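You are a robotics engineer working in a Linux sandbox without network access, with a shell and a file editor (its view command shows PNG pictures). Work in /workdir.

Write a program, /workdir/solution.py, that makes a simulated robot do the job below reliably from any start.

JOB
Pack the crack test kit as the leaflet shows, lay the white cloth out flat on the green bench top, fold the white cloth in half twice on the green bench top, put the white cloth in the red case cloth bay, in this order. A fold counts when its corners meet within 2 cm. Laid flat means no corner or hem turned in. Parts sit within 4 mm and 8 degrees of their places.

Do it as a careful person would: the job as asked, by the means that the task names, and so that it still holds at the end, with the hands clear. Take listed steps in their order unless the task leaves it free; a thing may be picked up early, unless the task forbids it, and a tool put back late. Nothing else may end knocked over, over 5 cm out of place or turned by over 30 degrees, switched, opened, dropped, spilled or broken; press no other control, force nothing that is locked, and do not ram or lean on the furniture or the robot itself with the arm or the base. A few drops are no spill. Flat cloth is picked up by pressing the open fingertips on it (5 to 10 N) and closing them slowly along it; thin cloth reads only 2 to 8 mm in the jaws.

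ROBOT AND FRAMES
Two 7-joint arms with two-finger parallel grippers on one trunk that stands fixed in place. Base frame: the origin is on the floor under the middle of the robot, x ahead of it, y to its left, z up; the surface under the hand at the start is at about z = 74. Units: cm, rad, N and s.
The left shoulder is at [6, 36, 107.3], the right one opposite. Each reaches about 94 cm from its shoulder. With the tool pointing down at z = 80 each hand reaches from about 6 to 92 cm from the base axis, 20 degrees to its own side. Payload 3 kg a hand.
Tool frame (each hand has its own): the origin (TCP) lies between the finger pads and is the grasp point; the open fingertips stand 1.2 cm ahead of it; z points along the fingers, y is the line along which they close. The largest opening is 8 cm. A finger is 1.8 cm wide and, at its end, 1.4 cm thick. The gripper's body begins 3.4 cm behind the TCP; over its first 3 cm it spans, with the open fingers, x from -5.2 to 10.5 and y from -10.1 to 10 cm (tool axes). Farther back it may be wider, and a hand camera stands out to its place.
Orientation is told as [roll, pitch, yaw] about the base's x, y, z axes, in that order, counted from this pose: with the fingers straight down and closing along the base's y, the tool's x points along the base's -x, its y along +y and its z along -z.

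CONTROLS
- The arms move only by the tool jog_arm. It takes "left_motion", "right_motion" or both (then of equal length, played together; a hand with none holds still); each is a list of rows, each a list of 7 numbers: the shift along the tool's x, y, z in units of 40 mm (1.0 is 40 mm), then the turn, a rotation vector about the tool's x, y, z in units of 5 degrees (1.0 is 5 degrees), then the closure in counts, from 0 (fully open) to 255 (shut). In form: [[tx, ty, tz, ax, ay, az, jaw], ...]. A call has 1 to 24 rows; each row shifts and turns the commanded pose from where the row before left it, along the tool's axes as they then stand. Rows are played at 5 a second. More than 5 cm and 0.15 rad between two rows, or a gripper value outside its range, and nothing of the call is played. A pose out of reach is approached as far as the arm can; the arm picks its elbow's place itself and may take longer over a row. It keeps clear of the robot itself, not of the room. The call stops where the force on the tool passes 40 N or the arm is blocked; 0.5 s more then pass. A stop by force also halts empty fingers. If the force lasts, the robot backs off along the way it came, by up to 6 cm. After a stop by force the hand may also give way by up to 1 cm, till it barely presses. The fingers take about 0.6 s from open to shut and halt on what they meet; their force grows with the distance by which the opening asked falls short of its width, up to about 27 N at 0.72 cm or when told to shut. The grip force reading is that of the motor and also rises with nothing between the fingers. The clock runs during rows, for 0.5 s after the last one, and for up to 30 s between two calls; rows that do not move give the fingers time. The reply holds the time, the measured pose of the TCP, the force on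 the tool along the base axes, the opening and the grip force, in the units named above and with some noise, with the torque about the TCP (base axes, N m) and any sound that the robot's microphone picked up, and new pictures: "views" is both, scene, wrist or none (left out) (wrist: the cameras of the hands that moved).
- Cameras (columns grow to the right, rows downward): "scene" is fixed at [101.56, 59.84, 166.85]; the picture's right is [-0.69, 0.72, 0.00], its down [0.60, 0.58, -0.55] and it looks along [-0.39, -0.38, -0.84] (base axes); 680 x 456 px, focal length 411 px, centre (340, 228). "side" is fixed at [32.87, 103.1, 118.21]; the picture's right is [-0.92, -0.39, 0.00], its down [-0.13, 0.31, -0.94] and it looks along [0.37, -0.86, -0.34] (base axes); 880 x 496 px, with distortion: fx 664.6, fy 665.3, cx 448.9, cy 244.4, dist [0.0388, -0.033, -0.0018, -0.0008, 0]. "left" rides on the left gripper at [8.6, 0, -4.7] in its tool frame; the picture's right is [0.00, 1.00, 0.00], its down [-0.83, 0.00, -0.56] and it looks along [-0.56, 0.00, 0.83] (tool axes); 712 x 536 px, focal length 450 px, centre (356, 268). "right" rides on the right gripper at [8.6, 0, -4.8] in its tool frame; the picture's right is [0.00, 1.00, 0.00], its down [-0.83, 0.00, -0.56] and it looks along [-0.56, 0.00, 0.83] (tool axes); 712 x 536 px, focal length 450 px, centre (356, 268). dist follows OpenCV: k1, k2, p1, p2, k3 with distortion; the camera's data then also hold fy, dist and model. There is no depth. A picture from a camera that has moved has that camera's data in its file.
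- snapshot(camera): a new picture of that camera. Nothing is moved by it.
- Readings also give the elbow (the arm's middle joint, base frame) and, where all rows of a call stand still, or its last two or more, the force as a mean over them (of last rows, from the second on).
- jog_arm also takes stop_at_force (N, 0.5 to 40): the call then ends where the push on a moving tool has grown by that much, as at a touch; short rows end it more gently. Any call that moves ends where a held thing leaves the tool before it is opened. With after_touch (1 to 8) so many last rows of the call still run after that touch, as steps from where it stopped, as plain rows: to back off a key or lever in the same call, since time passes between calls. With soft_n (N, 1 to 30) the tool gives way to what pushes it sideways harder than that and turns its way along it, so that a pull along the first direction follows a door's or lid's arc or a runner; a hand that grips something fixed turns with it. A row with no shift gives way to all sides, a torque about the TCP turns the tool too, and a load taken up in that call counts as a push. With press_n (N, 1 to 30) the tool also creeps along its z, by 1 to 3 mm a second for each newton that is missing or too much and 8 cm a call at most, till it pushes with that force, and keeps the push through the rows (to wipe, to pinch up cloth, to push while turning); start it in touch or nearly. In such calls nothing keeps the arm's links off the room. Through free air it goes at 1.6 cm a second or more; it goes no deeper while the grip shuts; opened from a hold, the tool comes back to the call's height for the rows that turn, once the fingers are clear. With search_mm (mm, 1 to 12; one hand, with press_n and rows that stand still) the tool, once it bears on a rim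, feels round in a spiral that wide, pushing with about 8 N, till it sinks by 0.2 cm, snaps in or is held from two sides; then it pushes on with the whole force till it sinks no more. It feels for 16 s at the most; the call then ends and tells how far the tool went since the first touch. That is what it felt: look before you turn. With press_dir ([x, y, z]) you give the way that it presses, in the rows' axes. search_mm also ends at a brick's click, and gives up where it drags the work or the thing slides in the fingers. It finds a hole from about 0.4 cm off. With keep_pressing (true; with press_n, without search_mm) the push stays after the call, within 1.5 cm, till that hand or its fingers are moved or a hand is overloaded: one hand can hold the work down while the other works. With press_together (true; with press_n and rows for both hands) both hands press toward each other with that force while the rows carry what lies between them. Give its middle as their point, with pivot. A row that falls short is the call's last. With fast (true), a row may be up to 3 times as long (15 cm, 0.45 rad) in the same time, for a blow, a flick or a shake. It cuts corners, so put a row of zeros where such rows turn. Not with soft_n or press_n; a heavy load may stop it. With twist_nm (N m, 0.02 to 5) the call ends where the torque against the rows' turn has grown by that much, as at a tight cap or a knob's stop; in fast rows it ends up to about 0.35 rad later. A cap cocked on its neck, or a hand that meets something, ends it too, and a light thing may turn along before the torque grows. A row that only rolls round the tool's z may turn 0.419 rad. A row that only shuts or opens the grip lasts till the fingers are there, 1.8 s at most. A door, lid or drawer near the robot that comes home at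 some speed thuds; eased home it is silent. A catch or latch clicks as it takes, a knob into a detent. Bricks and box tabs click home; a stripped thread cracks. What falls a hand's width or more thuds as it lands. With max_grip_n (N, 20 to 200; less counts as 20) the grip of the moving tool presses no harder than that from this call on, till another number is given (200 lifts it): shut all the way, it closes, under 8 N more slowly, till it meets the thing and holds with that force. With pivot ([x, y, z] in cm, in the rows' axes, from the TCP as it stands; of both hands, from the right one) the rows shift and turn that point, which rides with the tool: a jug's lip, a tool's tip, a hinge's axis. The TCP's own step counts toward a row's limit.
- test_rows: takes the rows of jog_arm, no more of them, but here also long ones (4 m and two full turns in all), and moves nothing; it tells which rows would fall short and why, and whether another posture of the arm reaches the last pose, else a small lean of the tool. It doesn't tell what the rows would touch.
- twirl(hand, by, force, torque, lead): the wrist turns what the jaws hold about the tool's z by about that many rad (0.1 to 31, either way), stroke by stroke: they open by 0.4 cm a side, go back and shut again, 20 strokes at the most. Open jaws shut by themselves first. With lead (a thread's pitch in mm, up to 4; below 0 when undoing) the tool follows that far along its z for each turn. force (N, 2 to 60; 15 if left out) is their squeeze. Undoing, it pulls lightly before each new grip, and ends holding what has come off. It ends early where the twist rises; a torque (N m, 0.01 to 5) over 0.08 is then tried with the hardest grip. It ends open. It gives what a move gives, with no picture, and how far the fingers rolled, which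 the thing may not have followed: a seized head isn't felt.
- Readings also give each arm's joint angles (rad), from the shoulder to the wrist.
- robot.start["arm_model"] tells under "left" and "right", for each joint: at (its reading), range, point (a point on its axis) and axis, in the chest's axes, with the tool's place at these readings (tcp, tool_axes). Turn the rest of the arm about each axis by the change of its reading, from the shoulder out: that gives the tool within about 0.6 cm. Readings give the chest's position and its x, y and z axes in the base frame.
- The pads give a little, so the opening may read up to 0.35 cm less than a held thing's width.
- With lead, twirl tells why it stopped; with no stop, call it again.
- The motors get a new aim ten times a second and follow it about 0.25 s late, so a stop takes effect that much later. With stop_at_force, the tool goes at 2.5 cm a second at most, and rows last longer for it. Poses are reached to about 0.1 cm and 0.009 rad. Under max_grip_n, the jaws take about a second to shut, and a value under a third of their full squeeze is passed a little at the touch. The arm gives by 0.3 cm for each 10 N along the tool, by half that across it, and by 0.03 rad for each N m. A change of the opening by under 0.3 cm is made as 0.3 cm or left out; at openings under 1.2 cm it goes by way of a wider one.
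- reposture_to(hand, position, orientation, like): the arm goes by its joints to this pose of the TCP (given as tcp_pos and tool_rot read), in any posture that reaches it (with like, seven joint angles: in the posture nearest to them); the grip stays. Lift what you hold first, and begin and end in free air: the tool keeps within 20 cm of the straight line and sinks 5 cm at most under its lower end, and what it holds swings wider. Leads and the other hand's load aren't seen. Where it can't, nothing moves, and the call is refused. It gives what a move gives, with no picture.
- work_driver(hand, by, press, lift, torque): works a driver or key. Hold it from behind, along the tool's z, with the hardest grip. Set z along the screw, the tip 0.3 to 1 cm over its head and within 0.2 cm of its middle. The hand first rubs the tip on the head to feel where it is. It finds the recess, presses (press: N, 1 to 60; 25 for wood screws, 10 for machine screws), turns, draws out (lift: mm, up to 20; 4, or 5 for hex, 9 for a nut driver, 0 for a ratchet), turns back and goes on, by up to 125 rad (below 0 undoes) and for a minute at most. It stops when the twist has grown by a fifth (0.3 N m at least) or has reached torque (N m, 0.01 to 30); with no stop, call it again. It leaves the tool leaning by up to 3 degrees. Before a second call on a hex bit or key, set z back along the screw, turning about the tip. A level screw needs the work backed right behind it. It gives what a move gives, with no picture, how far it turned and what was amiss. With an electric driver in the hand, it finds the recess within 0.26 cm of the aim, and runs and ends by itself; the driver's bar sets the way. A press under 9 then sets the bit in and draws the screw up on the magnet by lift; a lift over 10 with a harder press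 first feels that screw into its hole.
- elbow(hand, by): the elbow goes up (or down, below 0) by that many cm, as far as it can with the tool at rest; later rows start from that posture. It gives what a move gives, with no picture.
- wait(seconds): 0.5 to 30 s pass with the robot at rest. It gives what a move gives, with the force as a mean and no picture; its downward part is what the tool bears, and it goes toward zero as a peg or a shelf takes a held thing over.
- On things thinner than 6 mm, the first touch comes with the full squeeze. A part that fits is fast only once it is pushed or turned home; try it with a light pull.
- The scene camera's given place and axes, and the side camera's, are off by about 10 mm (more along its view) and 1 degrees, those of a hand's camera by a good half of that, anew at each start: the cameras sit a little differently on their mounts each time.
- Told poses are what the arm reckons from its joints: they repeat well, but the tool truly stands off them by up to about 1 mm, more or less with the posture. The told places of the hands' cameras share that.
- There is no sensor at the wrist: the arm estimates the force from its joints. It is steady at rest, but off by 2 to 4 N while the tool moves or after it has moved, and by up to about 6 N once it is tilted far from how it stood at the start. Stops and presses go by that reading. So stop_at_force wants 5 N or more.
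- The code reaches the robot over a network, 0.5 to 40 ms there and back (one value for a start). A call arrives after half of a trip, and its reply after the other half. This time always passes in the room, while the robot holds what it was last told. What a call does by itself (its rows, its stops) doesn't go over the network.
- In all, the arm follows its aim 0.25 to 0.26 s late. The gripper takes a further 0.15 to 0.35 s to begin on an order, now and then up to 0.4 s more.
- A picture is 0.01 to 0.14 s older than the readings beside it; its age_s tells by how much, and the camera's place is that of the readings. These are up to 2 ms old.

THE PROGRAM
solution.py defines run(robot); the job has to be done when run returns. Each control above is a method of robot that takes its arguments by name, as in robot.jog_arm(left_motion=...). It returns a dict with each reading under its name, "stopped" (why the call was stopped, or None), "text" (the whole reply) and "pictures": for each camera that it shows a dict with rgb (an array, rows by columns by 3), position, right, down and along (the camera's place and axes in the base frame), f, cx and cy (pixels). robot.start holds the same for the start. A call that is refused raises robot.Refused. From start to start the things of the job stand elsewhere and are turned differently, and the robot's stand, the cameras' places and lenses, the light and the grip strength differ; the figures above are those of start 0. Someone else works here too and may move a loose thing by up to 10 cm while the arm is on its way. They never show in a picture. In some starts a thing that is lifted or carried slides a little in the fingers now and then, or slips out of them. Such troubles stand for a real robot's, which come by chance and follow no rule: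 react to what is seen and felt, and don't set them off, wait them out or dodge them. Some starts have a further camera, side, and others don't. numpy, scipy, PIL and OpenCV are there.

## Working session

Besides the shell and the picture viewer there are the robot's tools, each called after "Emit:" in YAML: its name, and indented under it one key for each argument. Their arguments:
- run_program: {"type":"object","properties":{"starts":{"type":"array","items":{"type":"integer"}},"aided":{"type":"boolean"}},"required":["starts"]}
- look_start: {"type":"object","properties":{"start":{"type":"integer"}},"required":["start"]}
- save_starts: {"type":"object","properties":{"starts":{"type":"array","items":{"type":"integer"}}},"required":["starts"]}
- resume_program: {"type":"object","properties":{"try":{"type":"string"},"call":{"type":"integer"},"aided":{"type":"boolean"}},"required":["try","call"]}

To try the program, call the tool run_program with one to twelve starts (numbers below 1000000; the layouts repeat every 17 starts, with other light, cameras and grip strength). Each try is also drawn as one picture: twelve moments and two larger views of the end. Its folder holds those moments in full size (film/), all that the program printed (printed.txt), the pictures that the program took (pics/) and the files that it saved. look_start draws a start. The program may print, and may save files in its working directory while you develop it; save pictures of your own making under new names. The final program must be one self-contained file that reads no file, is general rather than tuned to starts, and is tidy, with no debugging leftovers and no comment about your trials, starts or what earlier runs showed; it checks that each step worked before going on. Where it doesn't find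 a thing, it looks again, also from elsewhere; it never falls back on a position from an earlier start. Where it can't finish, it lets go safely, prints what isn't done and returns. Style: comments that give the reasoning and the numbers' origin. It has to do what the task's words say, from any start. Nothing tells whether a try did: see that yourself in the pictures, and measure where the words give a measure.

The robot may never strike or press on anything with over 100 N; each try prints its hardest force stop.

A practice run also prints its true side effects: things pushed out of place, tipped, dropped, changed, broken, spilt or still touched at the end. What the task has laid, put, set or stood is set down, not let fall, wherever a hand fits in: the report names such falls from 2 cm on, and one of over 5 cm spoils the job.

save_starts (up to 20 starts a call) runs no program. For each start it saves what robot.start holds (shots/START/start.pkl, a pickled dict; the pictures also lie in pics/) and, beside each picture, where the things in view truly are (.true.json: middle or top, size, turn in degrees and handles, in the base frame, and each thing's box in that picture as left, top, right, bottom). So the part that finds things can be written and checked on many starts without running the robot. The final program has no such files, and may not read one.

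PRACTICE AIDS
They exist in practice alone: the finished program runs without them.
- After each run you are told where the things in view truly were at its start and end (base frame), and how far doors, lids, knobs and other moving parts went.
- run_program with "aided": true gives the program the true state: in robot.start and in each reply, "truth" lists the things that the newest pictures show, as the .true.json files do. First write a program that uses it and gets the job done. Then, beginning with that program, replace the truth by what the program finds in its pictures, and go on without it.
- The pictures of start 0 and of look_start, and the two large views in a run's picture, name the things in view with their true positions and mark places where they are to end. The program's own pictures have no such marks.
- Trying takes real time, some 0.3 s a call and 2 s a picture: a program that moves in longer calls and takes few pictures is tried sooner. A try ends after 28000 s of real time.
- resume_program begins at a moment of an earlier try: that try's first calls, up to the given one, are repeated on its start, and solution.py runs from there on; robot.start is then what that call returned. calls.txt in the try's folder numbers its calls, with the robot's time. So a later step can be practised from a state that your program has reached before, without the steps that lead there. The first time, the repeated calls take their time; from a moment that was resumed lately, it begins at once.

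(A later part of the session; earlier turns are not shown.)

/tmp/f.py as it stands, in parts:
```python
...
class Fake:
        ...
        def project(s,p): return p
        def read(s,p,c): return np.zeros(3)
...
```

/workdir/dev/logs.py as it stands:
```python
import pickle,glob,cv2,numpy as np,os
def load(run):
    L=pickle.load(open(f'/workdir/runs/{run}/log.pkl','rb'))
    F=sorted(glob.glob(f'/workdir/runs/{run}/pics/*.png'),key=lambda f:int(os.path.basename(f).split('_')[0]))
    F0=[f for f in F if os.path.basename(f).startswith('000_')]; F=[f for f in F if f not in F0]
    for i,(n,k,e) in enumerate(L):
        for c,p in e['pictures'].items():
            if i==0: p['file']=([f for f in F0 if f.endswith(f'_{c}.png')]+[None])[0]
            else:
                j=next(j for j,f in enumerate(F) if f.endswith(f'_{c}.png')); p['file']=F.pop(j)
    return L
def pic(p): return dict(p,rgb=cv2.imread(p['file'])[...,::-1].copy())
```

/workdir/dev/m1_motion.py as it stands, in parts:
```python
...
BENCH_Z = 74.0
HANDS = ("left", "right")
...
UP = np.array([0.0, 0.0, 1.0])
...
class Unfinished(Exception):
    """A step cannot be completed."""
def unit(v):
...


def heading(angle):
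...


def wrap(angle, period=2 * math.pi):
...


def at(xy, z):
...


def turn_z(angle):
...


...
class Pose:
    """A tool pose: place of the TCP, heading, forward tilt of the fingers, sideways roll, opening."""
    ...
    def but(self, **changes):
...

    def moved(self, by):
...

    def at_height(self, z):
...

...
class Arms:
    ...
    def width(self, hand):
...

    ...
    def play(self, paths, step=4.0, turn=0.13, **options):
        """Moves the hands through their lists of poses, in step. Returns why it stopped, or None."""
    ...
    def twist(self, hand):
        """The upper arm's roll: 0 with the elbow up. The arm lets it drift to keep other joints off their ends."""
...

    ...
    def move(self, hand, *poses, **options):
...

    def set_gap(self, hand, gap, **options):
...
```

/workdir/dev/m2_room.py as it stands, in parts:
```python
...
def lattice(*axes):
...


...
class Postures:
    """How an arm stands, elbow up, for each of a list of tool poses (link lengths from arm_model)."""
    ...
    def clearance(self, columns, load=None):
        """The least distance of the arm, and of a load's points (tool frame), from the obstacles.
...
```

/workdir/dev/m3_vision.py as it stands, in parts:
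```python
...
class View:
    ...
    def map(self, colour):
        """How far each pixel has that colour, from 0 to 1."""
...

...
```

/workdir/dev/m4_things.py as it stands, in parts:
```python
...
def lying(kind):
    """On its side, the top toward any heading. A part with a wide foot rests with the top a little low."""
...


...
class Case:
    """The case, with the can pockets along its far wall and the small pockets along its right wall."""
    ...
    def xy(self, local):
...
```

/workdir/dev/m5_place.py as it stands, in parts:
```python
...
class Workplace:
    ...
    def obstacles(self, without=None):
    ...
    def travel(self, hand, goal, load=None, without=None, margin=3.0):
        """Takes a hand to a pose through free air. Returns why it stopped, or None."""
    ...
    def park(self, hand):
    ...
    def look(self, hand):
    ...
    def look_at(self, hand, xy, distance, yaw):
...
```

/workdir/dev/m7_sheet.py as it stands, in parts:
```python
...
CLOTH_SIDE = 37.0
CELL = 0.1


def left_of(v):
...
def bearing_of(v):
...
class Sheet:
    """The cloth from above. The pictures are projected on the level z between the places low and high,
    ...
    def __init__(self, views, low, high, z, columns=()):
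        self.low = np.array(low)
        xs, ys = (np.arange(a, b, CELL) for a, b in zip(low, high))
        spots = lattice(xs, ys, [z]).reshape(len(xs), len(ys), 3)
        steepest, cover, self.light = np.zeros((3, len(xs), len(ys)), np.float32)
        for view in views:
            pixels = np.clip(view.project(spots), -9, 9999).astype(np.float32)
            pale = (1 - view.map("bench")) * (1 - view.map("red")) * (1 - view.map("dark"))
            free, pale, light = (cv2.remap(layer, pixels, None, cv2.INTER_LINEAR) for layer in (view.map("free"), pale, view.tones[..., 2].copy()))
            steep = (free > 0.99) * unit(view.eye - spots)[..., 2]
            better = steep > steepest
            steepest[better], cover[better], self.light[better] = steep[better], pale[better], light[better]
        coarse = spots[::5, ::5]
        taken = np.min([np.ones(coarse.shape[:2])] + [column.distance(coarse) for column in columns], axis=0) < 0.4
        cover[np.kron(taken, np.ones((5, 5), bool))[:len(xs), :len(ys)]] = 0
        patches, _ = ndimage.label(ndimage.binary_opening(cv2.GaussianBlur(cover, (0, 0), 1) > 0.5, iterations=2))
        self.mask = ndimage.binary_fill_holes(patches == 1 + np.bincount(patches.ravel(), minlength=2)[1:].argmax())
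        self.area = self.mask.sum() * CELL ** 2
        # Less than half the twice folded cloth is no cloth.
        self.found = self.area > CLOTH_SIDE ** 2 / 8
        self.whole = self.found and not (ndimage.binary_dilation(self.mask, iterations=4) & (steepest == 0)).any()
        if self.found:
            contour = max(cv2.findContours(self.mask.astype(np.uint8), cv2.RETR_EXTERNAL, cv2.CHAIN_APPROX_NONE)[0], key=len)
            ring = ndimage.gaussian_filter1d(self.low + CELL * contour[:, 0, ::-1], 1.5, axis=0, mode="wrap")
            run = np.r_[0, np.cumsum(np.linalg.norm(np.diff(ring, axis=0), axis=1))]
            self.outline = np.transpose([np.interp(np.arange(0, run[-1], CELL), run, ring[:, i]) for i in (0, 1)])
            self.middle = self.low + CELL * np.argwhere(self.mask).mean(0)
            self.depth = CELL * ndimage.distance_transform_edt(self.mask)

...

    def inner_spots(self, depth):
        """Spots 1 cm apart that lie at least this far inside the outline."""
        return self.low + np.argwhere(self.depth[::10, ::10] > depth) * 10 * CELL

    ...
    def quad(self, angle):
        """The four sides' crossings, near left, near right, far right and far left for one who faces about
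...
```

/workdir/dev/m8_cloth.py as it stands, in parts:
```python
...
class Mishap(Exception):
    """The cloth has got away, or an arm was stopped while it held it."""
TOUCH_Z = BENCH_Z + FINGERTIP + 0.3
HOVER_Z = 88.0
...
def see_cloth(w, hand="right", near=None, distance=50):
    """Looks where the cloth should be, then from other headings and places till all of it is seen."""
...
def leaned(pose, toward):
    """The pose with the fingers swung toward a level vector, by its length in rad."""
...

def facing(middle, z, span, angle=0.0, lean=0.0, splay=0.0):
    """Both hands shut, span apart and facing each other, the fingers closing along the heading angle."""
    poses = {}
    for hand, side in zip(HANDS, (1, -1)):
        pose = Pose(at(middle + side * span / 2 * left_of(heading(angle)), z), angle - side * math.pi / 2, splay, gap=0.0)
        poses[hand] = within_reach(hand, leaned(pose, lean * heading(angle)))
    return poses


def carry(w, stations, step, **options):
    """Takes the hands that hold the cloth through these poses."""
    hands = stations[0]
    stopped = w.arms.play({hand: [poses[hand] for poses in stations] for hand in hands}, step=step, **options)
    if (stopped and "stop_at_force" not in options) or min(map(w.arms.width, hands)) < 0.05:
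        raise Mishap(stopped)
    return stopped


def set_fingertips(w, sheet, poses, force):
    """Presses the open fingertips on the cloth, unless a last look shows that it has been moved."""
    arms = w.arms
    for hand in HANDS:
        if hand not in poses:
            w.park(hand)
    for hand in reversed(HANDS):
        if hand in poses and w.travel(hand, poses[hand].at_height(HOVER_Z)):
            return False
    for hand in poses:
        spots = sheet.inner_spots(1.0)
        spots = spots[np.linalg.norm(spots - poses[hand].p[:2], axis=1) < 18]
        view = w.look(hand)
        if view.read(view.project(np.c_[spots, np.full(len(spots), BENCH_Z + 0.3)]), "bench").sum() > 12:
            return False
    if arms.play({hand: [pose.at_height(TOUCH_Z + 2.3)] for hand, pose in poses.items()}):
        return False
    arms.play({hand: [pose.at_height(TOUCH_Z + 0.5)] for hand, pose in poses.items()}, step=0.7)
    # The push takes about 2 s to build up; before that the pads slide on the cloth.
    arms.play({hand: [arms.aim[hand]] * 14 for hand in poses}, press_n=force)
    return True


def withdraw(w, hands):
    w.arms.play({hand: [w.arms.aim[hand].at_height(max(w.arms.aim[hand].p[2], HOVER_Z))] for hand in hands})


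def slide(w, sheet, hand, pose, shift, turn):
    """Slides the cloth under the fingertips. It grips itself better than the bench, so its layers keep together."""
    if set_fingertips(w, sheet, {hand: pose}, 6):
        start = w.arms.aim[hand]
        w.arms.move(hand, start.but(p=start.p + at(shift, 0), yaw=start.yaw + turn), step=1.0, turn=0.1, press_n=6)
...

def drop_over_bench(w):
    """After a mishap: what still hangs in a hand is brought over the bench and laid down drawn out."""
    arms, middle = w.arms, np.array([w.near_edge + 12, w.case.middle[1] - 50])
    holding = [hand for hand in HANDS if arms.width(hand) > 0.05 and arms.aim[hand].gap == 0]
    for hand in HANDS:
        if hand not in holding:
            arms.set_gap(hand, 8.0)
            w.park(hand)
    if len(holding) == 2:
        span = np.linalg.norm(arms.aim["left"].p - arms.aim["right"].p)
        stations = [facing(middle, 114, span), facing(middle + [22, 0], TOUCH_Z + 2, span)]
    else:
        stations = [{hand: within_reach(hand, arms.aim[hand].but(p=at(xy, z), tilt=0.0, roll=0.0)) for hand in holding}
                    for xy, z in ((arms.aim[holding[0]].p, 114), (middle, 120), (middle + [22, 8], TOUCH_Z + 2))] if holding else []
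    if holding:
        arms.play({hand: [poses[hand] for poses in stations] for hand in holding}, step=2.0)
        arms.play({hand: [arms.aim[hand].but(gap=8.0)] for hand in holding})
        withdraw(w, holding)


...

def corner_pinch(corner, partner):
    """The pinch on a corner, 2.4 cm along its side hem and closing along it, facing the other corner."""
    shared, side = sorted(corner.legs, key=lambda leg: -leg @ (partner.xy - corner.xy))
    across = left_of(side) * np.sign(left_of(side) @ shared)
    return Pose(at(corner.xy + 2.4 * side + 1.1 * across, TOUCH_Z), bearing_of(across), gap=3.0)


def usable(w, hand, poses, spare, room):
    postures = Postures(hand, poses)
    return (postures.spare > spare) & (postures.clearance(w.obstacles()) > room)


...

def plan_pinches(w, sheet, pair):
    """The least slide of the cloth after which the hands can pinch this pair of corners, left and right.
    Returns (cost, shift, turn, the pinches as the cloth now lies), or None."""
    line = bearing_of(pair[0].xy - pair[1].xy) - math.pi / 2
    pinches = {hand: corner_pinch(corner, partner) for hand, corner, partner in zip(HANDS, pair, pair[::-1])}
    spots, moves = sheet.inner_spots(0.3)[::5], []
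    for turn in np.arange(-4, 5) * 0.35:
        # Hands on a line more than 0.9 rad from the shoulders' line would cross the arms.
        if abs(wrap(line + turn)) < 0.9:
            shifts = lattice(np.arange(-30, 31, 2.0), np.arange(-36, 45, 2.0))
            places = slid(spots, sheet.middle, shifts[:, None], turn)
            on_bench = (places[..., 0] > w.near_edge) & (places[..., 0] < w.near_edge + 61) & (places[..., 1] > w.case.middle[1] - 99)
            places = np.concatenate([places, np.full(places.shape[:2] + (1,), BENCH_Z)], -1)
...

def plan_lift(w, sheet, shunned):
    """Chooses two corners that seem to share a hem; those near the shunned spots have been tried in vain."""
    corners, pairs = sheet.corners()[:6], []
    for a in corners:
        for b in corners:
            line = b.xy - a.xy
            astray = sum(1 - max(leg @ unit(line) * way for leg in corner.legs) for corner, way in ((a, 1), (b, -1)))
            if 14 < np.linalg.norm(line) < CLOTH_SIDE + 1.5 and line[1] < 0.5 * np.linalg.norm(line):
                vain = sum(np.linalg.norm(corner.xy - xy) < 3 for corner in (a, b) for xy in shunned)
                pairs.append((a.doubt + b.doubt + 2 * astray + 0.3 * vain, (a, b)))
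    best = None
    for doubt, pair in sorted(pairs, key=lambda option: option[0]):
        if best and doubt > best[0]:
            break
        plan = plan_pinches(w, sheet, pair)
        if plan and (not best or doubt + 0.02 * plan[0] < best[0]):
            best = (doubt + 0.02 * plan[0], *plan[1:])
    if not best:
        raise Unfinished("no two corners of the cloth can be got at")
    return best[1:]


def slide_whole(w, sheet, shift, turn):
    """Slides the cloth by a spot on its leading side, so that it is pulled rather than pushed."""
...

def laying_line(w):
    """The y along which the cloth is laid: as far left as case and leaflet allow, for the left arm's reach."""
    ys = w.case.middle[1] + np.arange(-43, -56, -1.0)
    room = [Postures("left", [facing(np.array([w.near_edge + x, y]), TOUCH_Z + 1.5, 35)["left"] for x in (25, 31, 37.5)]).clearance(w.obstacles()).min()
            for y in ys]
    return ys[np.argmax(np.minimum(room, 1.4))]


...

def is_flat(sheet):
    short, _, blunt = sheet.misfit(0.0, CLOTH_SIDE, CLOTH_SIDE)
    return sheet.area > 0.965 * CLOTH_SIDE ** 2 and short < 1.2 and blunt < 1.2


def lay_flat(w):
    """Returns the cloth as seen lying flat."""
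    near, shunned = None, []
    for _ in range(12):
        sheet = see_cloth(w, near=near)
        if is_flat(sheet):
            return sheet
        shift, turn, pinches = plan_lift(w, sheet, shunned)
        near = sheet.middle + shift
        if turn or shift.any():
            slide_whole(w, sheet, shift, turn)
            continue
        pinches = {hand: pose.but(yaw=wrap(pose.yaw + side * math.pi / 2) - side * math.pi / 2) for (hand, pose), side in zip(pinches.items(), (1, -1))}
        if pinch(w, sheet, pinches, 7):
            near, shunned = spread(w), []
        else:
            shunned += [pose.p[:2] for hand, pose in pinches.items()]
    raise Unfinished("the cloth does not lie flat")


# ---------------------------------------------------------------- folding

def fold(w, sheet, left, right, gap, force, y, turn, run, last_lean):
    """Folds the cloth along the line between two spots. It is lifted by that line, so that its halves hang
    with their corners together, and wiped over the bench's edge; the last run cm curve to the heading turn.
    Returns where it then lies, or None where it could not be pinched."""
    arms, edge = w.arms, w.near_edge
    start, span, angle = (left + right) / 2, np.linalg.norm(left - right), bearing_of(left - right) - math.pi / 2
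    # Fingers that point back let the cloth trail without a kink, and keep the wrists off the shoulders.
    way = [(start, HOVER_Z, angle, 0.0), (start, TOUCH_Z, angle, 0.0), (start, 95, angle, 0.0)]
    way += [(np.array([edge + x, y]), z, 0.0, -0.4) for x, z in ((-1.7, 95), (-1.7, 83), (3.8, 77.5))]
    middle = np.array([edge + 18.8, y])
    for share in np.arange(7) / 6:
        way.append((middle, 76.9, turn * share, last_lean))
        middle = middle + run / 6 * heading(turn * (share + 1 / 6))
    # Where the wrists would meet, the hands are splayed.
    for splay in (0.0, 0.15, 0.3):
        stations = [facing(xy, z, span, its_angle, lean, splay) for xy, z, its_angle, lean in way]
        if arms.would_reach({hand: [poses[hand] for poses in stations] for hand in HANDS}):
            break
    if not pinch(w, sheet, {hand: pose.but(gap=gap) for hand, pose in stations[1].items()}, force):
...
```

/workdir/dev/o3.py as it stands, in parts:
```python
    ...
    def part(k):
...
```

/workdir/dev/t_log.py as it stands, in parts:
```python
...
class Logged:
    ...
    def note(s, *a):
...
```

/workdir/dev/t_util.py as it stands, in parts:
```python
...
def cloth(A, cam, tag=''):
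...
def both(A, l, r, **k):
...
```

View /workdir/view/a.png

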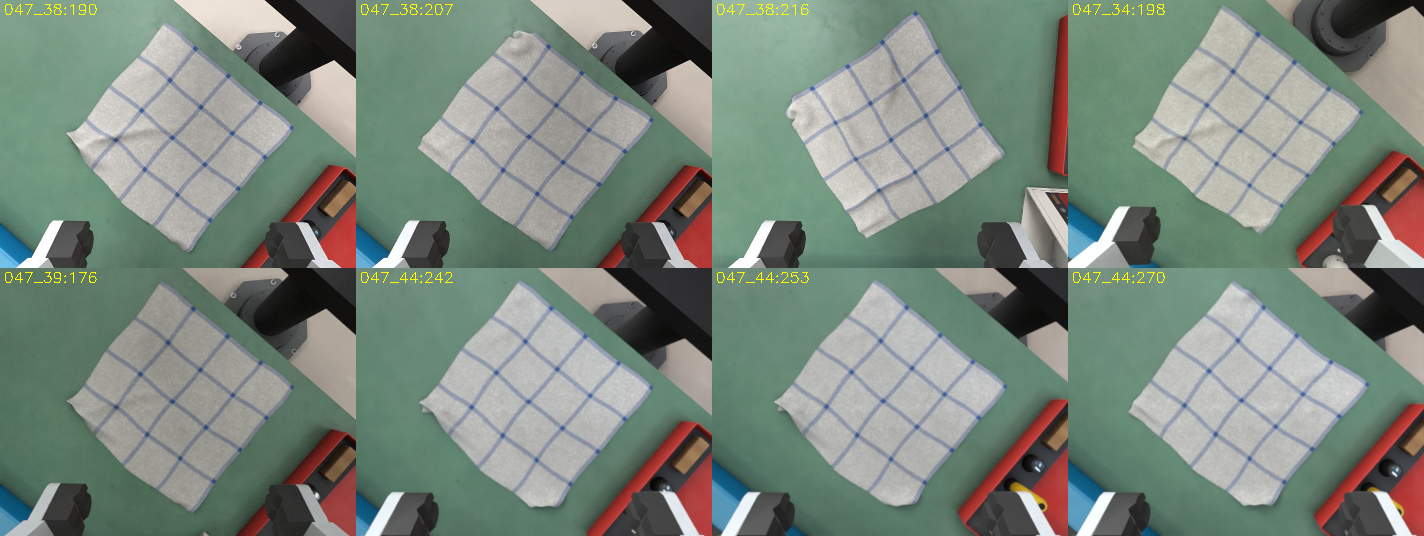

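```bash
cd /workdir && cp dev/m8_cloth.py dev/old_m8.txt
python3 - <<'E'
p='dev/m7_sheet.py'; s=open(p).read()
s=s.replace('''        steepest, cover, self.light = np.zeros((3, len(xs), len(ys)), np.float32)''','''        steepest, cover, self.light, self.blue = np.zeros((4, len(xs), len(ys)), np.float32)''')
s=s.replace('''            free, pale, light = (cv2.remap(layer, pixels, None, cv2.INTER_LINEAR) for layer in (view.map("free"), pale, view.tones[..., 2].copy()))
            steep = (free > 0.99) * unit(view.eye - spots)[..., 2]
            better = steep > steepest
            steepest[better], cover[better], self.light[better] = steep[better], pale[better], light[better]
''','''            free, pale, tones = (cv2.remap(layer, pixels, None, cv2.INTER_LINEAR) for layer in (view.map("free"), pale, view.tones))
            steep = (free > 0.99) * unit(view.eye - spots)[..., 2]
            better = steep > steepest
            steepest[better], cover[better] = steep[better], pale[better]
            self.light[better], self.blue[better] = tones[better, 2], tones[better, 1] - tones[better, 0]
''')
s=s.replace('''    def inner_spots(self, depth):''','''    def profile(self, layer, xy, along, steps):
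        """The layer along a line through xy, as a mean over 1.2 cm across it."""
        return self.read(layer, xy + steps[:, None, None] * along + np.linspace(-0.6, 0.6, 7)[:, None] * left_of(along)).mean(1)

    def edge(self, xy, outward):
        """How far outward from xy the cloth ends; 0 where no edge is seen within 4 cm."""
        steps = np.arange(-4, 4.01, CELL / 2)
        covered = self.profile(self.mask.astype(float), xy, outward, steps) > 0.5
        return steps[covered].max() if covered.any() and not covered[-1] else 0.0

    def stripe(self, xy, along):
        """How far along from xy the middle of the nearest blue stripe lies."""
        steps = np.arange(-4, 4.01, CELL / 2)
        blue = ndimage.gaussian_filter1d(self.profile(self.blue, xy, along, steps), STRIPE / CELL)
        return steps[np.argmax(np.where(np.abs(steps) < 2.5, blue, -9))]

    def inner_spots(self, depth):''')
s=s.replace('''CELL = 0.1
''','''STRIPE = 0.85
CELL = 0.1
''',1)
open(p,'w').write(s)

p='dev/m8_cloth.py'; s=open(p).read()
def cut(a,b,new):
    global s
    i=s.index(a); j=s.index(b,i) if b else len(s); s=s[:i]+new+s[j:]
cut('def facing(','def carry(','''def level_reach(hand, pose):
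    """The same by tilting alone, so that both fingertips stay equally high."""
    options = [pose.but(tilt=pose.tilt + tilt) for tilt in np.arange(0, 0.46, 0.05)]
    return options[np.argmax(np.minimum(Postures(hand, options).elbow_spare, 0.7))]


def facing(middle, z, span, angle=0.0, lean=0.0, splay=0.0, turns=(0.0, 0.0), reach=within_reach):
    """Both hands shut, span apart and facing each other, the fingers closing along the heading angle.
    They lean toward that heading, are splayed so that the wrists stand apart, and turned each by its own."""
    poses = {}
    for hand, side, turn in zip(HANDS, (1, -1), turns):
        pose = Pose(at(middle + side * span / 2 * left_of(heading(angle)), z), angle - side * math.pi / 2 + turn, splay, gap=0.0)
        poses[hand] = reach(hand, leaned(pose, lean * heading(angle)))
    return poses


def opened(poses, gap):
    return {hand: pose.but(gap=gap) for hand, pose in poses.items()}


def paths(stations):
    return {hand: [poses[hand] for poses in stations] for hand in stations[0]}


''')
cut('def carry(','def drop_over_bench','''def carry(w, stations, step, **options):
    """Takes the hands that hold the cloth through these poses."""
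    stopped = w.arms.play(paths(stations), step=step, **options)
    if (stopped and "stop_at_force" not in options) or min(map(w.arms.width, stations[0])) < 0.05:
        raise Mishap(stopped)
    return stopped


def close_up(w, view, xy, z=BENCH_Z + 0.2):
    """The cloth within 7 cm of xy."""
    return Sheet([view], np.maximum(xy - 7, (w.near_edge + 0.3, -999)), xy + 7, z)


def hover(w, sheet, poses):
    """Brings the hands over these poses. Returns what each sees of the cloth under it, or None where
    one was stopped or the cloth has been moved since it was seen."""
    for hand in HANDS:
        if hand not in poses or w.arms.twist(hand) > 1.0:
            w.park(hand)
    for hand in reversed(HANDS):
        if hand in poses and w.travel(hand, poses[hand].at_height(HOVER_Z)):
            return None
    seen, spots = {}, sheet.inner_spots(1.0)
    for hand, pose in poses.items():
        view, near = w.look(hand), spots[np.linalg.norm(spots - pose.p[:2], axis=1) < 18]
        if view.read(view.project(np.c_[near, np.full(len(near), BENCH_Z + 0.3)]), "bench").sum() > 12:
            return None
        seen[hand] = close_up(w, view, pose.p[:2])
    return seen


def press(w, poses, force):
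    """Sets the fingertips on the cloth. The push takes about 2 s to build up; before that the pads slide."""
    arms = w.arms
    if arms.play({hand: [pose.moved(UP * 2.4)] for hand, pose in poses.items()}):
        return False
    arms.play({hand: [pose.moved(UP * 0.6)] for hand, pose in poses.items()}, step=0.7)
    return not arms.play({hand: [arms.aim[hand]] * 13 for hand in poses}, press_n=force)


def withdraw(w, hands):
    w.arms.play({hand: [w.arms.aim[hand].at_height(max(w.arms.aim[hand].p[2], HOVER_Z))] for hand in hands})


def slide(w, sheet, hand, pose, shift, turn):
    """Slides the cloth under the fingertips. It grips itself better than the bench, so its layers keep together."""
    if hover(w, sheet, {hand: pose}) and press(w, {hand: pose}, 6):
        start = w.arms.aim[hand]
        w.arms.move(hand, start.but(p=start.p + at(shift, 0), yaw=start.yaw + turn), step=1.0, turn=0.1, press_n=6)
    withdraw(w, [hand])


def unpinch(w, poses, shift=np.zeros(3)):
    """Sets pinched cloth down and opens the fingers while they press on it, which draws the pleat flat."""
    arms = w.arms
    arms.play({hand: [pose.moved(UP * 0.2).but(gap=0.0)] for hand, pose in poses.items()}, step=0.7)
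    start = {hand: arms.aim[hand] for hand in poses}
    arms.play({hand: [start[hand].moved(share * shift).but(gap=share * pose.gap) for share in (0, 0, 0, 0, 0, 0, 0.4, 0.6, 0.8, 1, 1, 1)]
               for hand, pose in poses.items()}, press_n=6)
    withdraw(w, poses)


def pinch(w, poses, force):
    """Pinches up the cloth, with one hand or both. Returns the hands that missed it; if any did, it is left lying."""
    arms = w.arms
    if not press(w, poses, force):
        withdraw(w, poses)
        return list(poses)
    last = [1.4] if VAR["two stage"] else [0.0, 0.0]
    for _ in range(3):
        # A pleat that buckles between the pads reads as a thing that left them, which ends the call.
        gaps = list(np.arange(max(arms.aim[hand].gap for hand in poses) - 0.5, 1.7, -1.0)) + last
        stopped = arms.play({hand: [arms.aim[hand].but(gap=min(gap, arms.aim[hand].gap)) for gap in gaps] for hand in poses}, press_n=force)
        if not stopped or "40 N" in stopped:
            break
        for hand in poses:
            arms.aim[hand] = arms.aim[hand].but(gap=arms.width(hand))
    if VAR["two stage"]:
        arms.play({hand: [arms.aim[hand].moved(UP * (0.2 + 0.035 * force)).but(gap=gap) for gap in (arms.aim[hand].gap, 0.0, 0.0)] for hand in poses})
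    arms.play({hand: [arms.aim[hand].at_height(TOUCH_Z + 2.3).but(gap=0.0)] for hand in poses}, step=1.0)
    missed = [hand for hand in poses if arms.width(hand) < 0.08]
    if missed:
        unpinch(w, poses)
    return missed


''')
s=s.replace('''        arms.play({hand: [poses[hand] for poses in stations] for hand in holding}, step=2.0)''','''        arms.play(paths(stations), step=2.0)''')
cut('def corner_pinch','def usable','''def corner_pinch(corner, partner, diagonal):
    """The pinch on a corner, facing the other corner. It closes along the diagonal or along the side hem;
    a corner that will not buckle one way does so the other. The outer pad stands on the very corner."""
    shared, side = sorted(corner.legs, key=lambda leg: -leg @ (partner.xy - corner.xy))
    inward = unit(side + shared) if diagonal else side
    across = left_of(inward) * np.sign(left_of(inward) @ shared)
    return Pose(at(corner.xy + (2.8 * inward if diagonal else 2.4 * inward + 1.1 * across), TOUCH_Z), bearing_of(across), gap=3.0)


''')
s=s.replace('def plan_pinches(w, sheet, pair):','def plan_pinches(w, sheet, pair, diagonal):').replace('corner_pinch(corner, partner) for hand','corner_pinch(corner, partner, diagonal[hand]) for hand')
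s=s.replace('def plan_lift(w, sheet, shunned):','def plan_lift(w, sheet, shunned, diagonal):').replace('plan_pinches(w, sheet, pair)\n','plan_pinches(w, sheet, pair, diagonal)\n')
cut('def laying_line','def is_flat','''def laying_line(w, turns):
    """The y along which the cloth is laid: as far left as case and leaflet allow, for the left arm's reach."""
    ys = w.case.middle[1] + np.arange(-43, -56, -1.0)
    room = [Postures("left", [facing(np.array([w.near_edge + x, y]), TOUCH_Z, 35, turns=turns, reach=level_reach)["left"]
                              for x in (25, 31, 38)]).clearance(w.obstacles()).min() for y in ys]
    return ys[np.argmax(np.minimum(room, 1.4))]


def spread(w, diagonal):
    """Hangs the cloth by the two corners in front of the bench, draws the hem taut, and wipes the cloth
    over the bench's edge. A hem that touched down on the top first would stay tucked under."""
    turns = (diagonal["left"] * math.pi / 4, -diagonal["right"] * math.pi / 4)
    arms, edge, y = w.arms, w.near_edge, laying_line(w, turns)
    left, right = (arms.aim[hand].p[:2] for hand in HANDS)
    apart = np.linalg.norm(left - right)
    span = np.clip(apart, 29, 32)

    def held(x, z, span, **options):
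        return facing(np.array([edge + x, y]), z, span, turns=turns, **options)

    half_way = ((left + right) / 2 + [edge + 14, y]) / 2
    carry(w, [facing(half_way, 100, (span + apart) / 2, (bearing_of(left - right) - math.pi / 2) / 3, turns=turns),
              held(14, 114, span), held(-3.2, 114, span)], 3.0)
    for _ in range(2):
        if span < 32.3:
            carry(w, [held(-3.2, 114, CLOTH_SIDE - 1.5)], 0.4, stop_at_force=6)
            span = arms.aim["left"].p[1] - arms.aim["right"].p[1]
    span -= 0.7
    # The tips that stick out under the fingers would roll under if they touched while still moving on.
    carry(w, [held(x, z, span) for x, z in ((-3.2, 114), (-3.2, 105), (11.5, 103), (24.5, 90))] + [held(36, 79, span, reach=level_reach)], 2.0)
    unpinch(w, opened(held(35.5, TOUCH_Z, span, reach=level_reach), 3.6), np.array([2.4, 0, 0]))
    return np.array([edge + 22, y])


''')
cut('def lay_flat',None,'''def lay_flat(w):
    """Returns the cloth as seen lying flat."""
    near, shunned, diagonal = None, [], {"left": True, "right": False}
    for _ in range(12):
        sheet = see_cloth(w, near=near)
        if is_flat(sheet):
            return sheet
        shift, turn, pinches = plan_lift(w, sheet, shunned, diagonal)
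        near = sheet.middle + shift
        if turn or shift.any():
            slide_whole(w, sheet, shift, turn)
            continue
        pinches = {hand: pose.but(yaw=wrap(pose.yaw + side * math.pi / 2) - side * math.pi / 2) for (hand, pose), side in zip(pinches.items(), (1, -1))}
        if hover(w, sheet, pinches):
            missed = pinch(w, pinches, 7)
            for hand in missed:
                shunned.append(pinches[hand].p[:2])
                diagonal[hand] = not diagonal[hand]
            if not missed:
                near, shunned = spread(w, diagonal), []
    raise Unfinished("the cloth does not lie flat")


# ---------------------------------------------------------------- folding

def pinch_middle_line(w, sheet):
    """Pinches both ends of the flat cloth's middle line. Returns whether both hands hold it."""
    corners, angle = sheet.quad(0.0)
    near_left, near_right, far_right, far_left = corners
    ahead, inward = heading(angle), -left_of(heading(angle))
    spots = {"left": (near_left + far_left) / 2 + 1.6 * inward, "right": (near_right + far_right) / 2 - 1.6 * inward}
    poses = {hand: level_reach(hand, Pose(at(spots[hand], TOUCH_Z), angle - side * math.pi / 2, gap=VAR["gap1"])) for hand, side in zip(HANDS, (1, -1))}
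    seen = hover(w, sheet, poses)
    if not seen:
        return False
    # A stripe begins at the middle line, on the side away from the blue hem, and marks it better than the outline does.
    near, far = (sheet.read(sheet.blue, np.linspace(a, b, 40)[4:-4] + way * STRIPE / 2 * ahead).mean()
                 for a, b, way in ((near_left, near_right, 1), (far_left, far_right, -1)))
    for hand, side in zip(HANDS, (1, -1)):
        error = seen[hand].stripe(spots[hand] + 0.4 * side * inward, ahead) + math.copysign(STRIPE / 2, far - near)
        poses[hand] = poses[hand].moved(at(error * ahead, 0))
    return not pinch(w, poses, 12)


def fold_to_strip(w, sheet):
    """The cloth is lifted by its middle line, so that the halves hang with their corners together, and wiped
    over the bench's edge. Returns the strip as seen, its crease on the far side."""
    arms, edge, y = w.arms, w.near_edge, w.case.middle[1] - 45
    for _ in range(4):
        if pinch_middle_line(w, sheet):
            break
        sheet = see_cloth(w, near=sheet.middle)
        if not is_flat(sheet):
            raise Mishap("the cloth no longer lies flat")
    else:
        raise Mishap("the first fold was not pinched")
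    left, right = (arms.aim[hand].p[:2] for hand in HANDS)
    span = np.linalg.norm(left - right)
    # Fingers that point back let the cloth trail without a kink, and keep the wrists off the shoulders.
    way = [facing(np.array([edge + x, y]), z, span, lean=-0.4) for x, z in ((-1.7, 95), (-1.7, 83), (3.8, 77.5), (18, 76.9), (28, 76.9))]
    carry(w, [facing((left + right) / 2, 95, span, bearing_of(left - right) - math.pi / 2), way[0]], 2.0)
    carry(w, way[1:], 1.5)
    # The pinched ridge is let go and pushed over by the rear fingers.
    arms.play({hand: [arms.aim[hand].but(gap=2.6)] * 2 for hand in HANDS})
    arms.play({hand: [arms.aim[hand].moved(np.array(way)) for way in ((3, 0, 0.3), (5, 0, 2.5))] for hand in HANDS}, step=0.8)
    withdraw(w, HANDS)
    return see_cloth(w, near=np.array([edge + 20, y]), distance=42)


# In the second fold the hands stand 1.7 cm inside the strip's sides, splayed so that the wrists clear each other.
INSET = 1.7
SPAN = CLOTH_SIDE / 2 - 2 * INSET
SPLAY = 0.2


def over_strip(corner, angle, ahead, z, lean=0.0):
    """Both hands over the strip that runs from this near right corner toward the heading angle."""
    middle = corner + ahead * heading(angle) + CLOTH_SIDE / 4 * left_of(heading(angle))
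    return facing(middle, z, SPAN, angle, lean, SPLAY, reach=level_reach)


def folding_margin(w, corner, angle):
    """The arms' least margin, in cm of reach or room, for folding the strip that lies there."""
    stations = paths([over_strip(corner, angle, 34, TOUCH_Z), over_strip(corner, angle, 20, 86), over_strip(corner, angle, -4, 77)])
    postures = {hand: Postures(hand, poses) for hand, poses in stations.items()}
    return min(min(posture.spare.min(), posture.clearance(w.obstacles()[:-len(w.case.columns)] + [w.case.footprint]).min())
               - 3 * (stations[hand][0].tilt - SPLAY) for hand, posture in postures.items())


def folding_place(w):
    """Where the strip's near right corner is to lie, so that an inexact slide still leaves it in reach."""
    corners = lattice(max(w.near_edge, 33) + np.array([5.0, 3.0, 1.5]), w.case.middle[1] - np.arange(47, 58, 1.5))
    return max(corners, key=lambda corner: round(min(folding_margin(w, corner + shift, 0.0) for shift in ((0.7, 0.7), (0.7, -0.7))), 1))


def pinch_far_end(w, sheet, angle):
    """Pinches both layers of the strip's far end. So near a free end the lower one buckles along.
    Returns whether both hands hold it."""
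    ahead, right = heading(angle), -left_of(heading(angle))
    far_right, (depth, gap) = sheet.quad(angle)[0][2], VAR["end"][:2]
    poses = opened(over_strip(far_right, angle, -depth, TOUCH_Z), gap)
    seen = hover(w, sheet, poses)
    if not seen:
        return False
    sideways = seen["right"].edge(far_right - depth * ahead, right)
    for hand, pose in poses.items():
        poses[hand] = pose.moved(at(seen[hand].edge(pose.p[:2] + depth * ahead - (hand == "left") * -right, ahead) * ahead + sideways * right, 0))
    return not pinch(w, poses, 10)


def fold_to_square(w, sheet):
    """The strip is turned to point away from the robot, and its far end is brought over to the near one.
    Returns the square as seen, the second crease on the far side and the first on the left."""
    arms, place, angle = w.arms, folding_place(w), -math.pi / 2
    for _ in range(6):
        corners, angle = sheet.quad(angle)
        middle = corners.mean(0)
        if abs(angle) > 0.1 or np.linalg.norm(corners[1] - place) > 3 or corners[1][0] < w.near_edge + 0.8 or folding_margin(w, corners[1], angle) < 0:
            goal = place + (CLOTH_SIDE / 2, np.linalg.norm(corners[0] + corners[3] - corners[1] - corners[2]) / 4)
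            slide(w, sheet, "right", Pose(at(middle, TOUCH_Z), angle + math.pi / 2), goal - middle, -angle)
            middle, angle = goal, 0.0
        elif pinch_far_end(w, sheet, angle):
            break
        sheet = see_cloth(w, near=middle, distance=44)
    else:
        raise Mishap("the second fold was not pinched")
    # Pinching and lifting draw the strip on by about 2.3 cm, so the near end is looked for anew from above it.
    corner = corners[1] + 2.3 * heading(angle)
    carry(w, [over_strip(corner, angle, ahead, z) for ahead, z in ((28, 83), (22, 86), (15, 85), (8.5, 82))], 1.8)
    ahead, left = heading(angle), left_of(heading(angle))
    seen = {hand: close_up(w, w.look(hand), corner + across * left) for hand, across in zip(HANDS, (14, 2))}
    ends = {hand: -seen[hand].edge(corner + across * left, -ahead) for hand, across in zip(HANDS, (14, 2))}
    corner = corner + ends["right"] * ahead
    corner = corner - seen["right"].edge(corner + 1.5 * ahead, -left) * left
    angle += np.clip((ends["right"] - ends["left"]) / 12, -0.05, 0.05)
    note("near end", corner, angle, ends)
    # The upper corners are laid 0.3 cm inward, since the way into the bay draws the top layer outward.
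    corner, landing = corner + 0.3 * left, VAR["end"][2]
    carry(w, [over_strip(corner, angle, landing + back, z, 0.5) for back, z in ((4, 80.5), (2.4, 78.5), (0, 77.7))], 1.3)
    # The pinched end stays turned back, but springs up as the fingers part. They get behind it and comb
    # it over, 0.6 cm above the layers; the left hand passes higher, over the bulge of the first crease.
    arms.play({hand: [arms.aim[hand].but(gap=2.6)] * 2 for hand in HANDS})
    comb = [opened(over_strip(corner, angle, landing + back, z, lean), 8.0) for back, z, lean in ((0.4, 78, 0.25), (0.4, 76.7, 0), (-10, 76.7, 0))]
    for poses in comb[1:]:
        poses["left"] = poses["left"].moved(UP * 0.8)
    arms.play(paths(comb), step=0.8)
    withdraw(w, HANDS)
    return see_cloth(w, near=corner + CLOTH_SIDE / 4 * (ahead + left), distance=36)


# ---------------------------------------------------------------- into the bay

def see_in_bay(w):
    views = [w.look_at("left", w.case.xy(Case.BAY), 36, yaw) for yaw in (0.0, -0.8)]
    return Sheet(views, w.case.middle - [21, 24], w.case.middle + [7.5, 21], Case.FLOOR + 0.7)


def put_in_bay(w, sheet):
    """Hanging from one point the square would fall into pleats. So it is turned with its second crease
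    toward the case, taken by that crease and drawn low over the case's right wall."""
    arms, case, off = w.arms, w.case, VAR["off"]
    slant = max(off / 9.25 * 0.8, 0.08)
    way = [(-4.3 + off + (y - 11.8) * slant - 1.8 * min(1, (11.8 - y) / 14) * (off < 1), y, z) for y, z in ((-28, 78), (-20, 85), (-9, 85), (-2, 81.5), (5, 79), (11.8, 77.3))]
    before, ahead, angle = case.xy((max(way[0][0] - off, -11.5), -38)), case.yaw + math.pi / 2, 0.0
    for gap, inside in VAR["wall"] * 2:
        corners, angle = sheet.quad(angle)
        middle = corners.mean(0)
        if np.linalg.norm(middle - before) > 3 or abs(angle - ahead) > 0.15:
            slide(w, sheet, "left", Pose(at(middle, TOUCH_Z + 0.3), angle - math.pi / 2), before - middle, ahead - angle)
            sheet, angle = see_cloth(w, "left", before, 36), ahead
            note_cloth("turned")
            corners, angle = sheet.quad(angle)
        # One finger stands on the bench as a wall; the other rolls the crease against it.
        crease = (corners[2] + corners[3]) / 2 - off * left_of(heading(angle))
        grasp = {"left": Pose(at(crease + (gap / 2 - inside) * heading(angle), TOUCH_Z + 0.3), angle - math.pi / 2, gap=gap)}
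        if hover(w, sheet, grasp) and not pinch(w, grasp, 10):
            break
        sheet = see_cloth(w, "left", before, 36)
    else:
        raise Mishap("the crease was not pinched")
    carry(w, [{"left": Pose(at(case.xy((x, y)), z), case.yaw, gap=0.0)} for x, y, z in way], 1.2)
    arms.set_gap("left", 2.6)
    withdraw(w, ["left"])
    bay = case.xy(Case.BAY)
    for _ in range(3):
        sheet = see_in_bay(w)
        if not sheet.found:
            break
        if (np.abs((sheet.outline - bay) @ turn_z(case.yaw)[:2, :2]) < Case.BAY_HALF).all():
            return sheet
        note_cloth("dropped")
        corners, angle = sheet.quad(ahead)
        slide(w, sheet, "left", Pose(at(corners.mean(0), TOUCH_Z + 0.6), angle - math.pi / 2), bay - corners.mean(0), ahead - angle)
    raise Unfinished("the cloth does not lie within the bay")
''')
s=s.replace("pose.p[:2] + depth * ahead - (hand == \"left\") * -right, ahead)","pose.p[:2] + depth * ahead + (hand == \"left\") * right, ahead)")
open(p,'w').write(s)
E
cat /tmp/f.py | head -40; cat dev/off.py | cut -c1-200
```

```text
# dry run of the cloth steps with a fake robot that only integrates rows
__name__='x'
exec(open('/workdir/dev/o5.py').read())
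import pickle
exec(open('/workdir/dev/m1_motion.py').read().split('class Unfinished')[0])
class Fake:
    def __init__(s):
        s.P={'left':(np.array([36.,52,110]),TOOL_DOWN.copy(),8.),'right':(np.array([36.,-52,110]),TOOL_DOWN.copy(),8.)}; s.n=0; s.start=s.rep()
    def rep(s):
        r={'stopped':None,'text':''}
        for h,(p,R,g) in s.P.items():
            r.update({h+'_tcp_pos':p,h+'_tool_rot':Rotation.from_matrix(R@TOOL_DOWN).as_euler('xyz'),h+'_width':max(g,.3),h+'_grip_force':20 if g<.1 else 0,h+'_wrist_force':[0,0,0]})
        return r
    def test_rows(s,**k): return {'text':''}
    def jog_arm(s,**k):
        for h in HANDS:
            rows=k.get(h+'_motion',[]); assert len(rows)<=24
            for r in rows:
                p,R,g=s.P[h]; assert np.linalg.norm(r[:3])*4<=5 and np.linalg.norm(r[3:6])*5/57.3<=.15,r
                s.P[h]=(p+R@np.array(r[:3])*4,R@Rotation.from_rotvec(np.array(r[3:6])*5,degrees=True).as_matrix(),8-r[6]*8/255)
            s.n+=len(rows)/ (2 if len([x for x in k if 'motion' in x])==2 else 1)
        return s.rep()
def rect(c,a,d,wd):
    s=Sheet.__new__(Sheet); s.low=np.array([20.,-80]); g=lattice(np.arange(700),np.arange(1300)).reshape(700,1300,2)*CELL+s.low
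    l=np.abs((g-c)@turn_z(a)[:2,:2]); s.mask=(l[...,0]<d/2)&(l[...,1]<wd/2); s.area=s.mask.sum()*.01; s.found=s.whole=True; s.light=s.mask*1.
    contour = max(cv2.findContours(s.mask.astype(np.uint8), cv2.RETR_EXTERNAL, cv2.CHAIN_APPROX_NONE)[0], key=len); s.outline=s.low+CELL*contour[:,0,::-1]; s.middle=np.array(c,float); s.depth=CELL*ndimage.distance_transform_edt(s.mask); return s
for n in (2,8,14,11):
    w,T=fake(n); w.robot=Fake(); w.arms=Arms(w.robot); e,cy=w.near_edge,w.case.middle[1]
    for k in KINDS: w.parts[k.name]=w.home(k)
    class V:
        def project(s,p): return p
        def read(s,p,c): return np.zeros(3)
    w.look=lambda h:V()
    Q=[rect((e+22,cy-45),.1,33,37),rect((e+22,cy-45),0,37,37),rect((e+20,cy-48),.7,18.5,37),rect((e+13,cy-38),0,18.5,18.5),rect(w.case.xy((-8.5,-38)),1.55,18.5,18.5)]
    def see_cloth(w,hand='right',near=None,distance=50):
        w.look_at(hand,Q[0].middle,distance,0.); return Q.pop(0) if len(Q)>1 else Q[0]
    def see_in_bay(w): return rect(w.case.xy(Case.BAY),1.55,18.5,18.5)
    def slide_whole(*a): print('slide',a[2:]); Q.insert(0,rect(a[1].middle+a[2],.1+a[3],33,37))
    s=lay_flat(w); print(n,'flat',w.robot.n,s.quad(0)[0].round(1).tolist(),s.misfit(0,37,37)); s=fold_to_strip(w,s); s=fold_to_square(w,s); put_in_bay(w,s); print(w.robot.n); drop_over_bench(w)
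import sys,glob,time; sys.path.insert(0,'/workdir/dev'); sys.path.insert(0,'/workdir/tools')
from logs import load,pic
from mont import mont
for f in sorted(glob.glob('/workdir/dev/m[0-9]*_*.py')): exec(compile(open(f).read(),f,'exec'))
np.set_printoptions(precision=2,suppress=True,linewidth=170)
def shots(run,h='left'):
    """(index, picture, hand pose, truth) for each picture of that hand"""
    L=load(run); out=[]; last=None
    for i,(n,k,e) in enumerate(L):
        if h+'_tcp_pos' in e: last=e
        if h in e['pictures'] and e['pictures'][h].get('file'):
            r,p,y=last[h+'_tool_rot']
            out.append((i,e['pictures'][h],Pose(np.array(last[h+'_tcp_pos']),y,-p,r,last[h+'_width']),{t['name']:t for t in e.get('truth',[])}))
    return out
def mk(s,cam): return View(pic(s[1]),cam,s[2])
PAL=dict(bench=(0,130,0),red=(0,0,255),blue=(255,0,0),yellow=(0,255,255),wood=(0,110,200),white=(255,255,255),dark=(110,110,110))
def classes(v):
    im=np.zeros(v.sharp.shape,np.float32)
    for c,col in PAL.items():
        m=v.map(c)[...,None]; im=im*(1-m)+m*np.float32(col)
    return im.astype(np.uint8)
def bgr(v): return v.picture['rgb'][...,::-1].copy()

def draw(im,v,P,shown=None,col=(0,255,255),mount=None):
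    uv=v.project(P,mount)
    for i,q in enumerate(uv):
        if (shown is None or shown[i]) and abs(q).max()<3000: cv2.circle(im,(int(q[0]*16),int(q[1]*16)),16,col,-1,cv2.LINE_AA,4)
    return im
NAMES={'blue can':'blue cleaner can','red can':'red dye can','white can':'white developer can','torch':'inspection torch','magnifier':'stand magnifier','brush':'brass block brush'}
def mounts(run):
    import re
    for l in open(f'/workdir/runs/{run}/notes.txt'):
        if 'mounts' in l: return [np.array(m.split(),float) for m in re.findall(r'\[([^\]]*)\]',l)[1:]]
def calib(run):
    """left camera, case: calibrated offline from the first five views (cached)"""
    import pickle,os
    f=f'/tmp/cal_{run}.pkl'; S=shots(run); cam=Camera(); V=[mk(x,cam) for x in S[1:6]]
    if not os.path.exists(f):
        case,_=calibrate(V,search_case(V[:1])[0],(1,1,.05),()); m=cam.mount
        R=shots(run,'right'); rc=Camera()
        if len(R)>2: calibrate([mk(x,rc) for x in R[1:3]],case,(0,0,0),())
        pickle.dump((m,case.middle,case.yaw,rc.mount,rc.bench),open(f,'wb'))
    m,c,y,rm,rb=pickle.load(open(f,'rb')); cam.mount=m; rc=Camera(); rc.mount=rm; rc.bench=rb
    return cam,Case(c,y),rc
def tpart(k,t): return Part(k,np.array(t['centre'])-UP*t['size'][2]/2,turn_z(math.radians(t['yaw']+90)))
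def overlay(v,p,im=None,col=(0,255,255)):
    E=p.own_edges(v.eye).placed(*p.frame); return draw(bgr(v) if im is None else im,v,E.points,E.shown,col)
```

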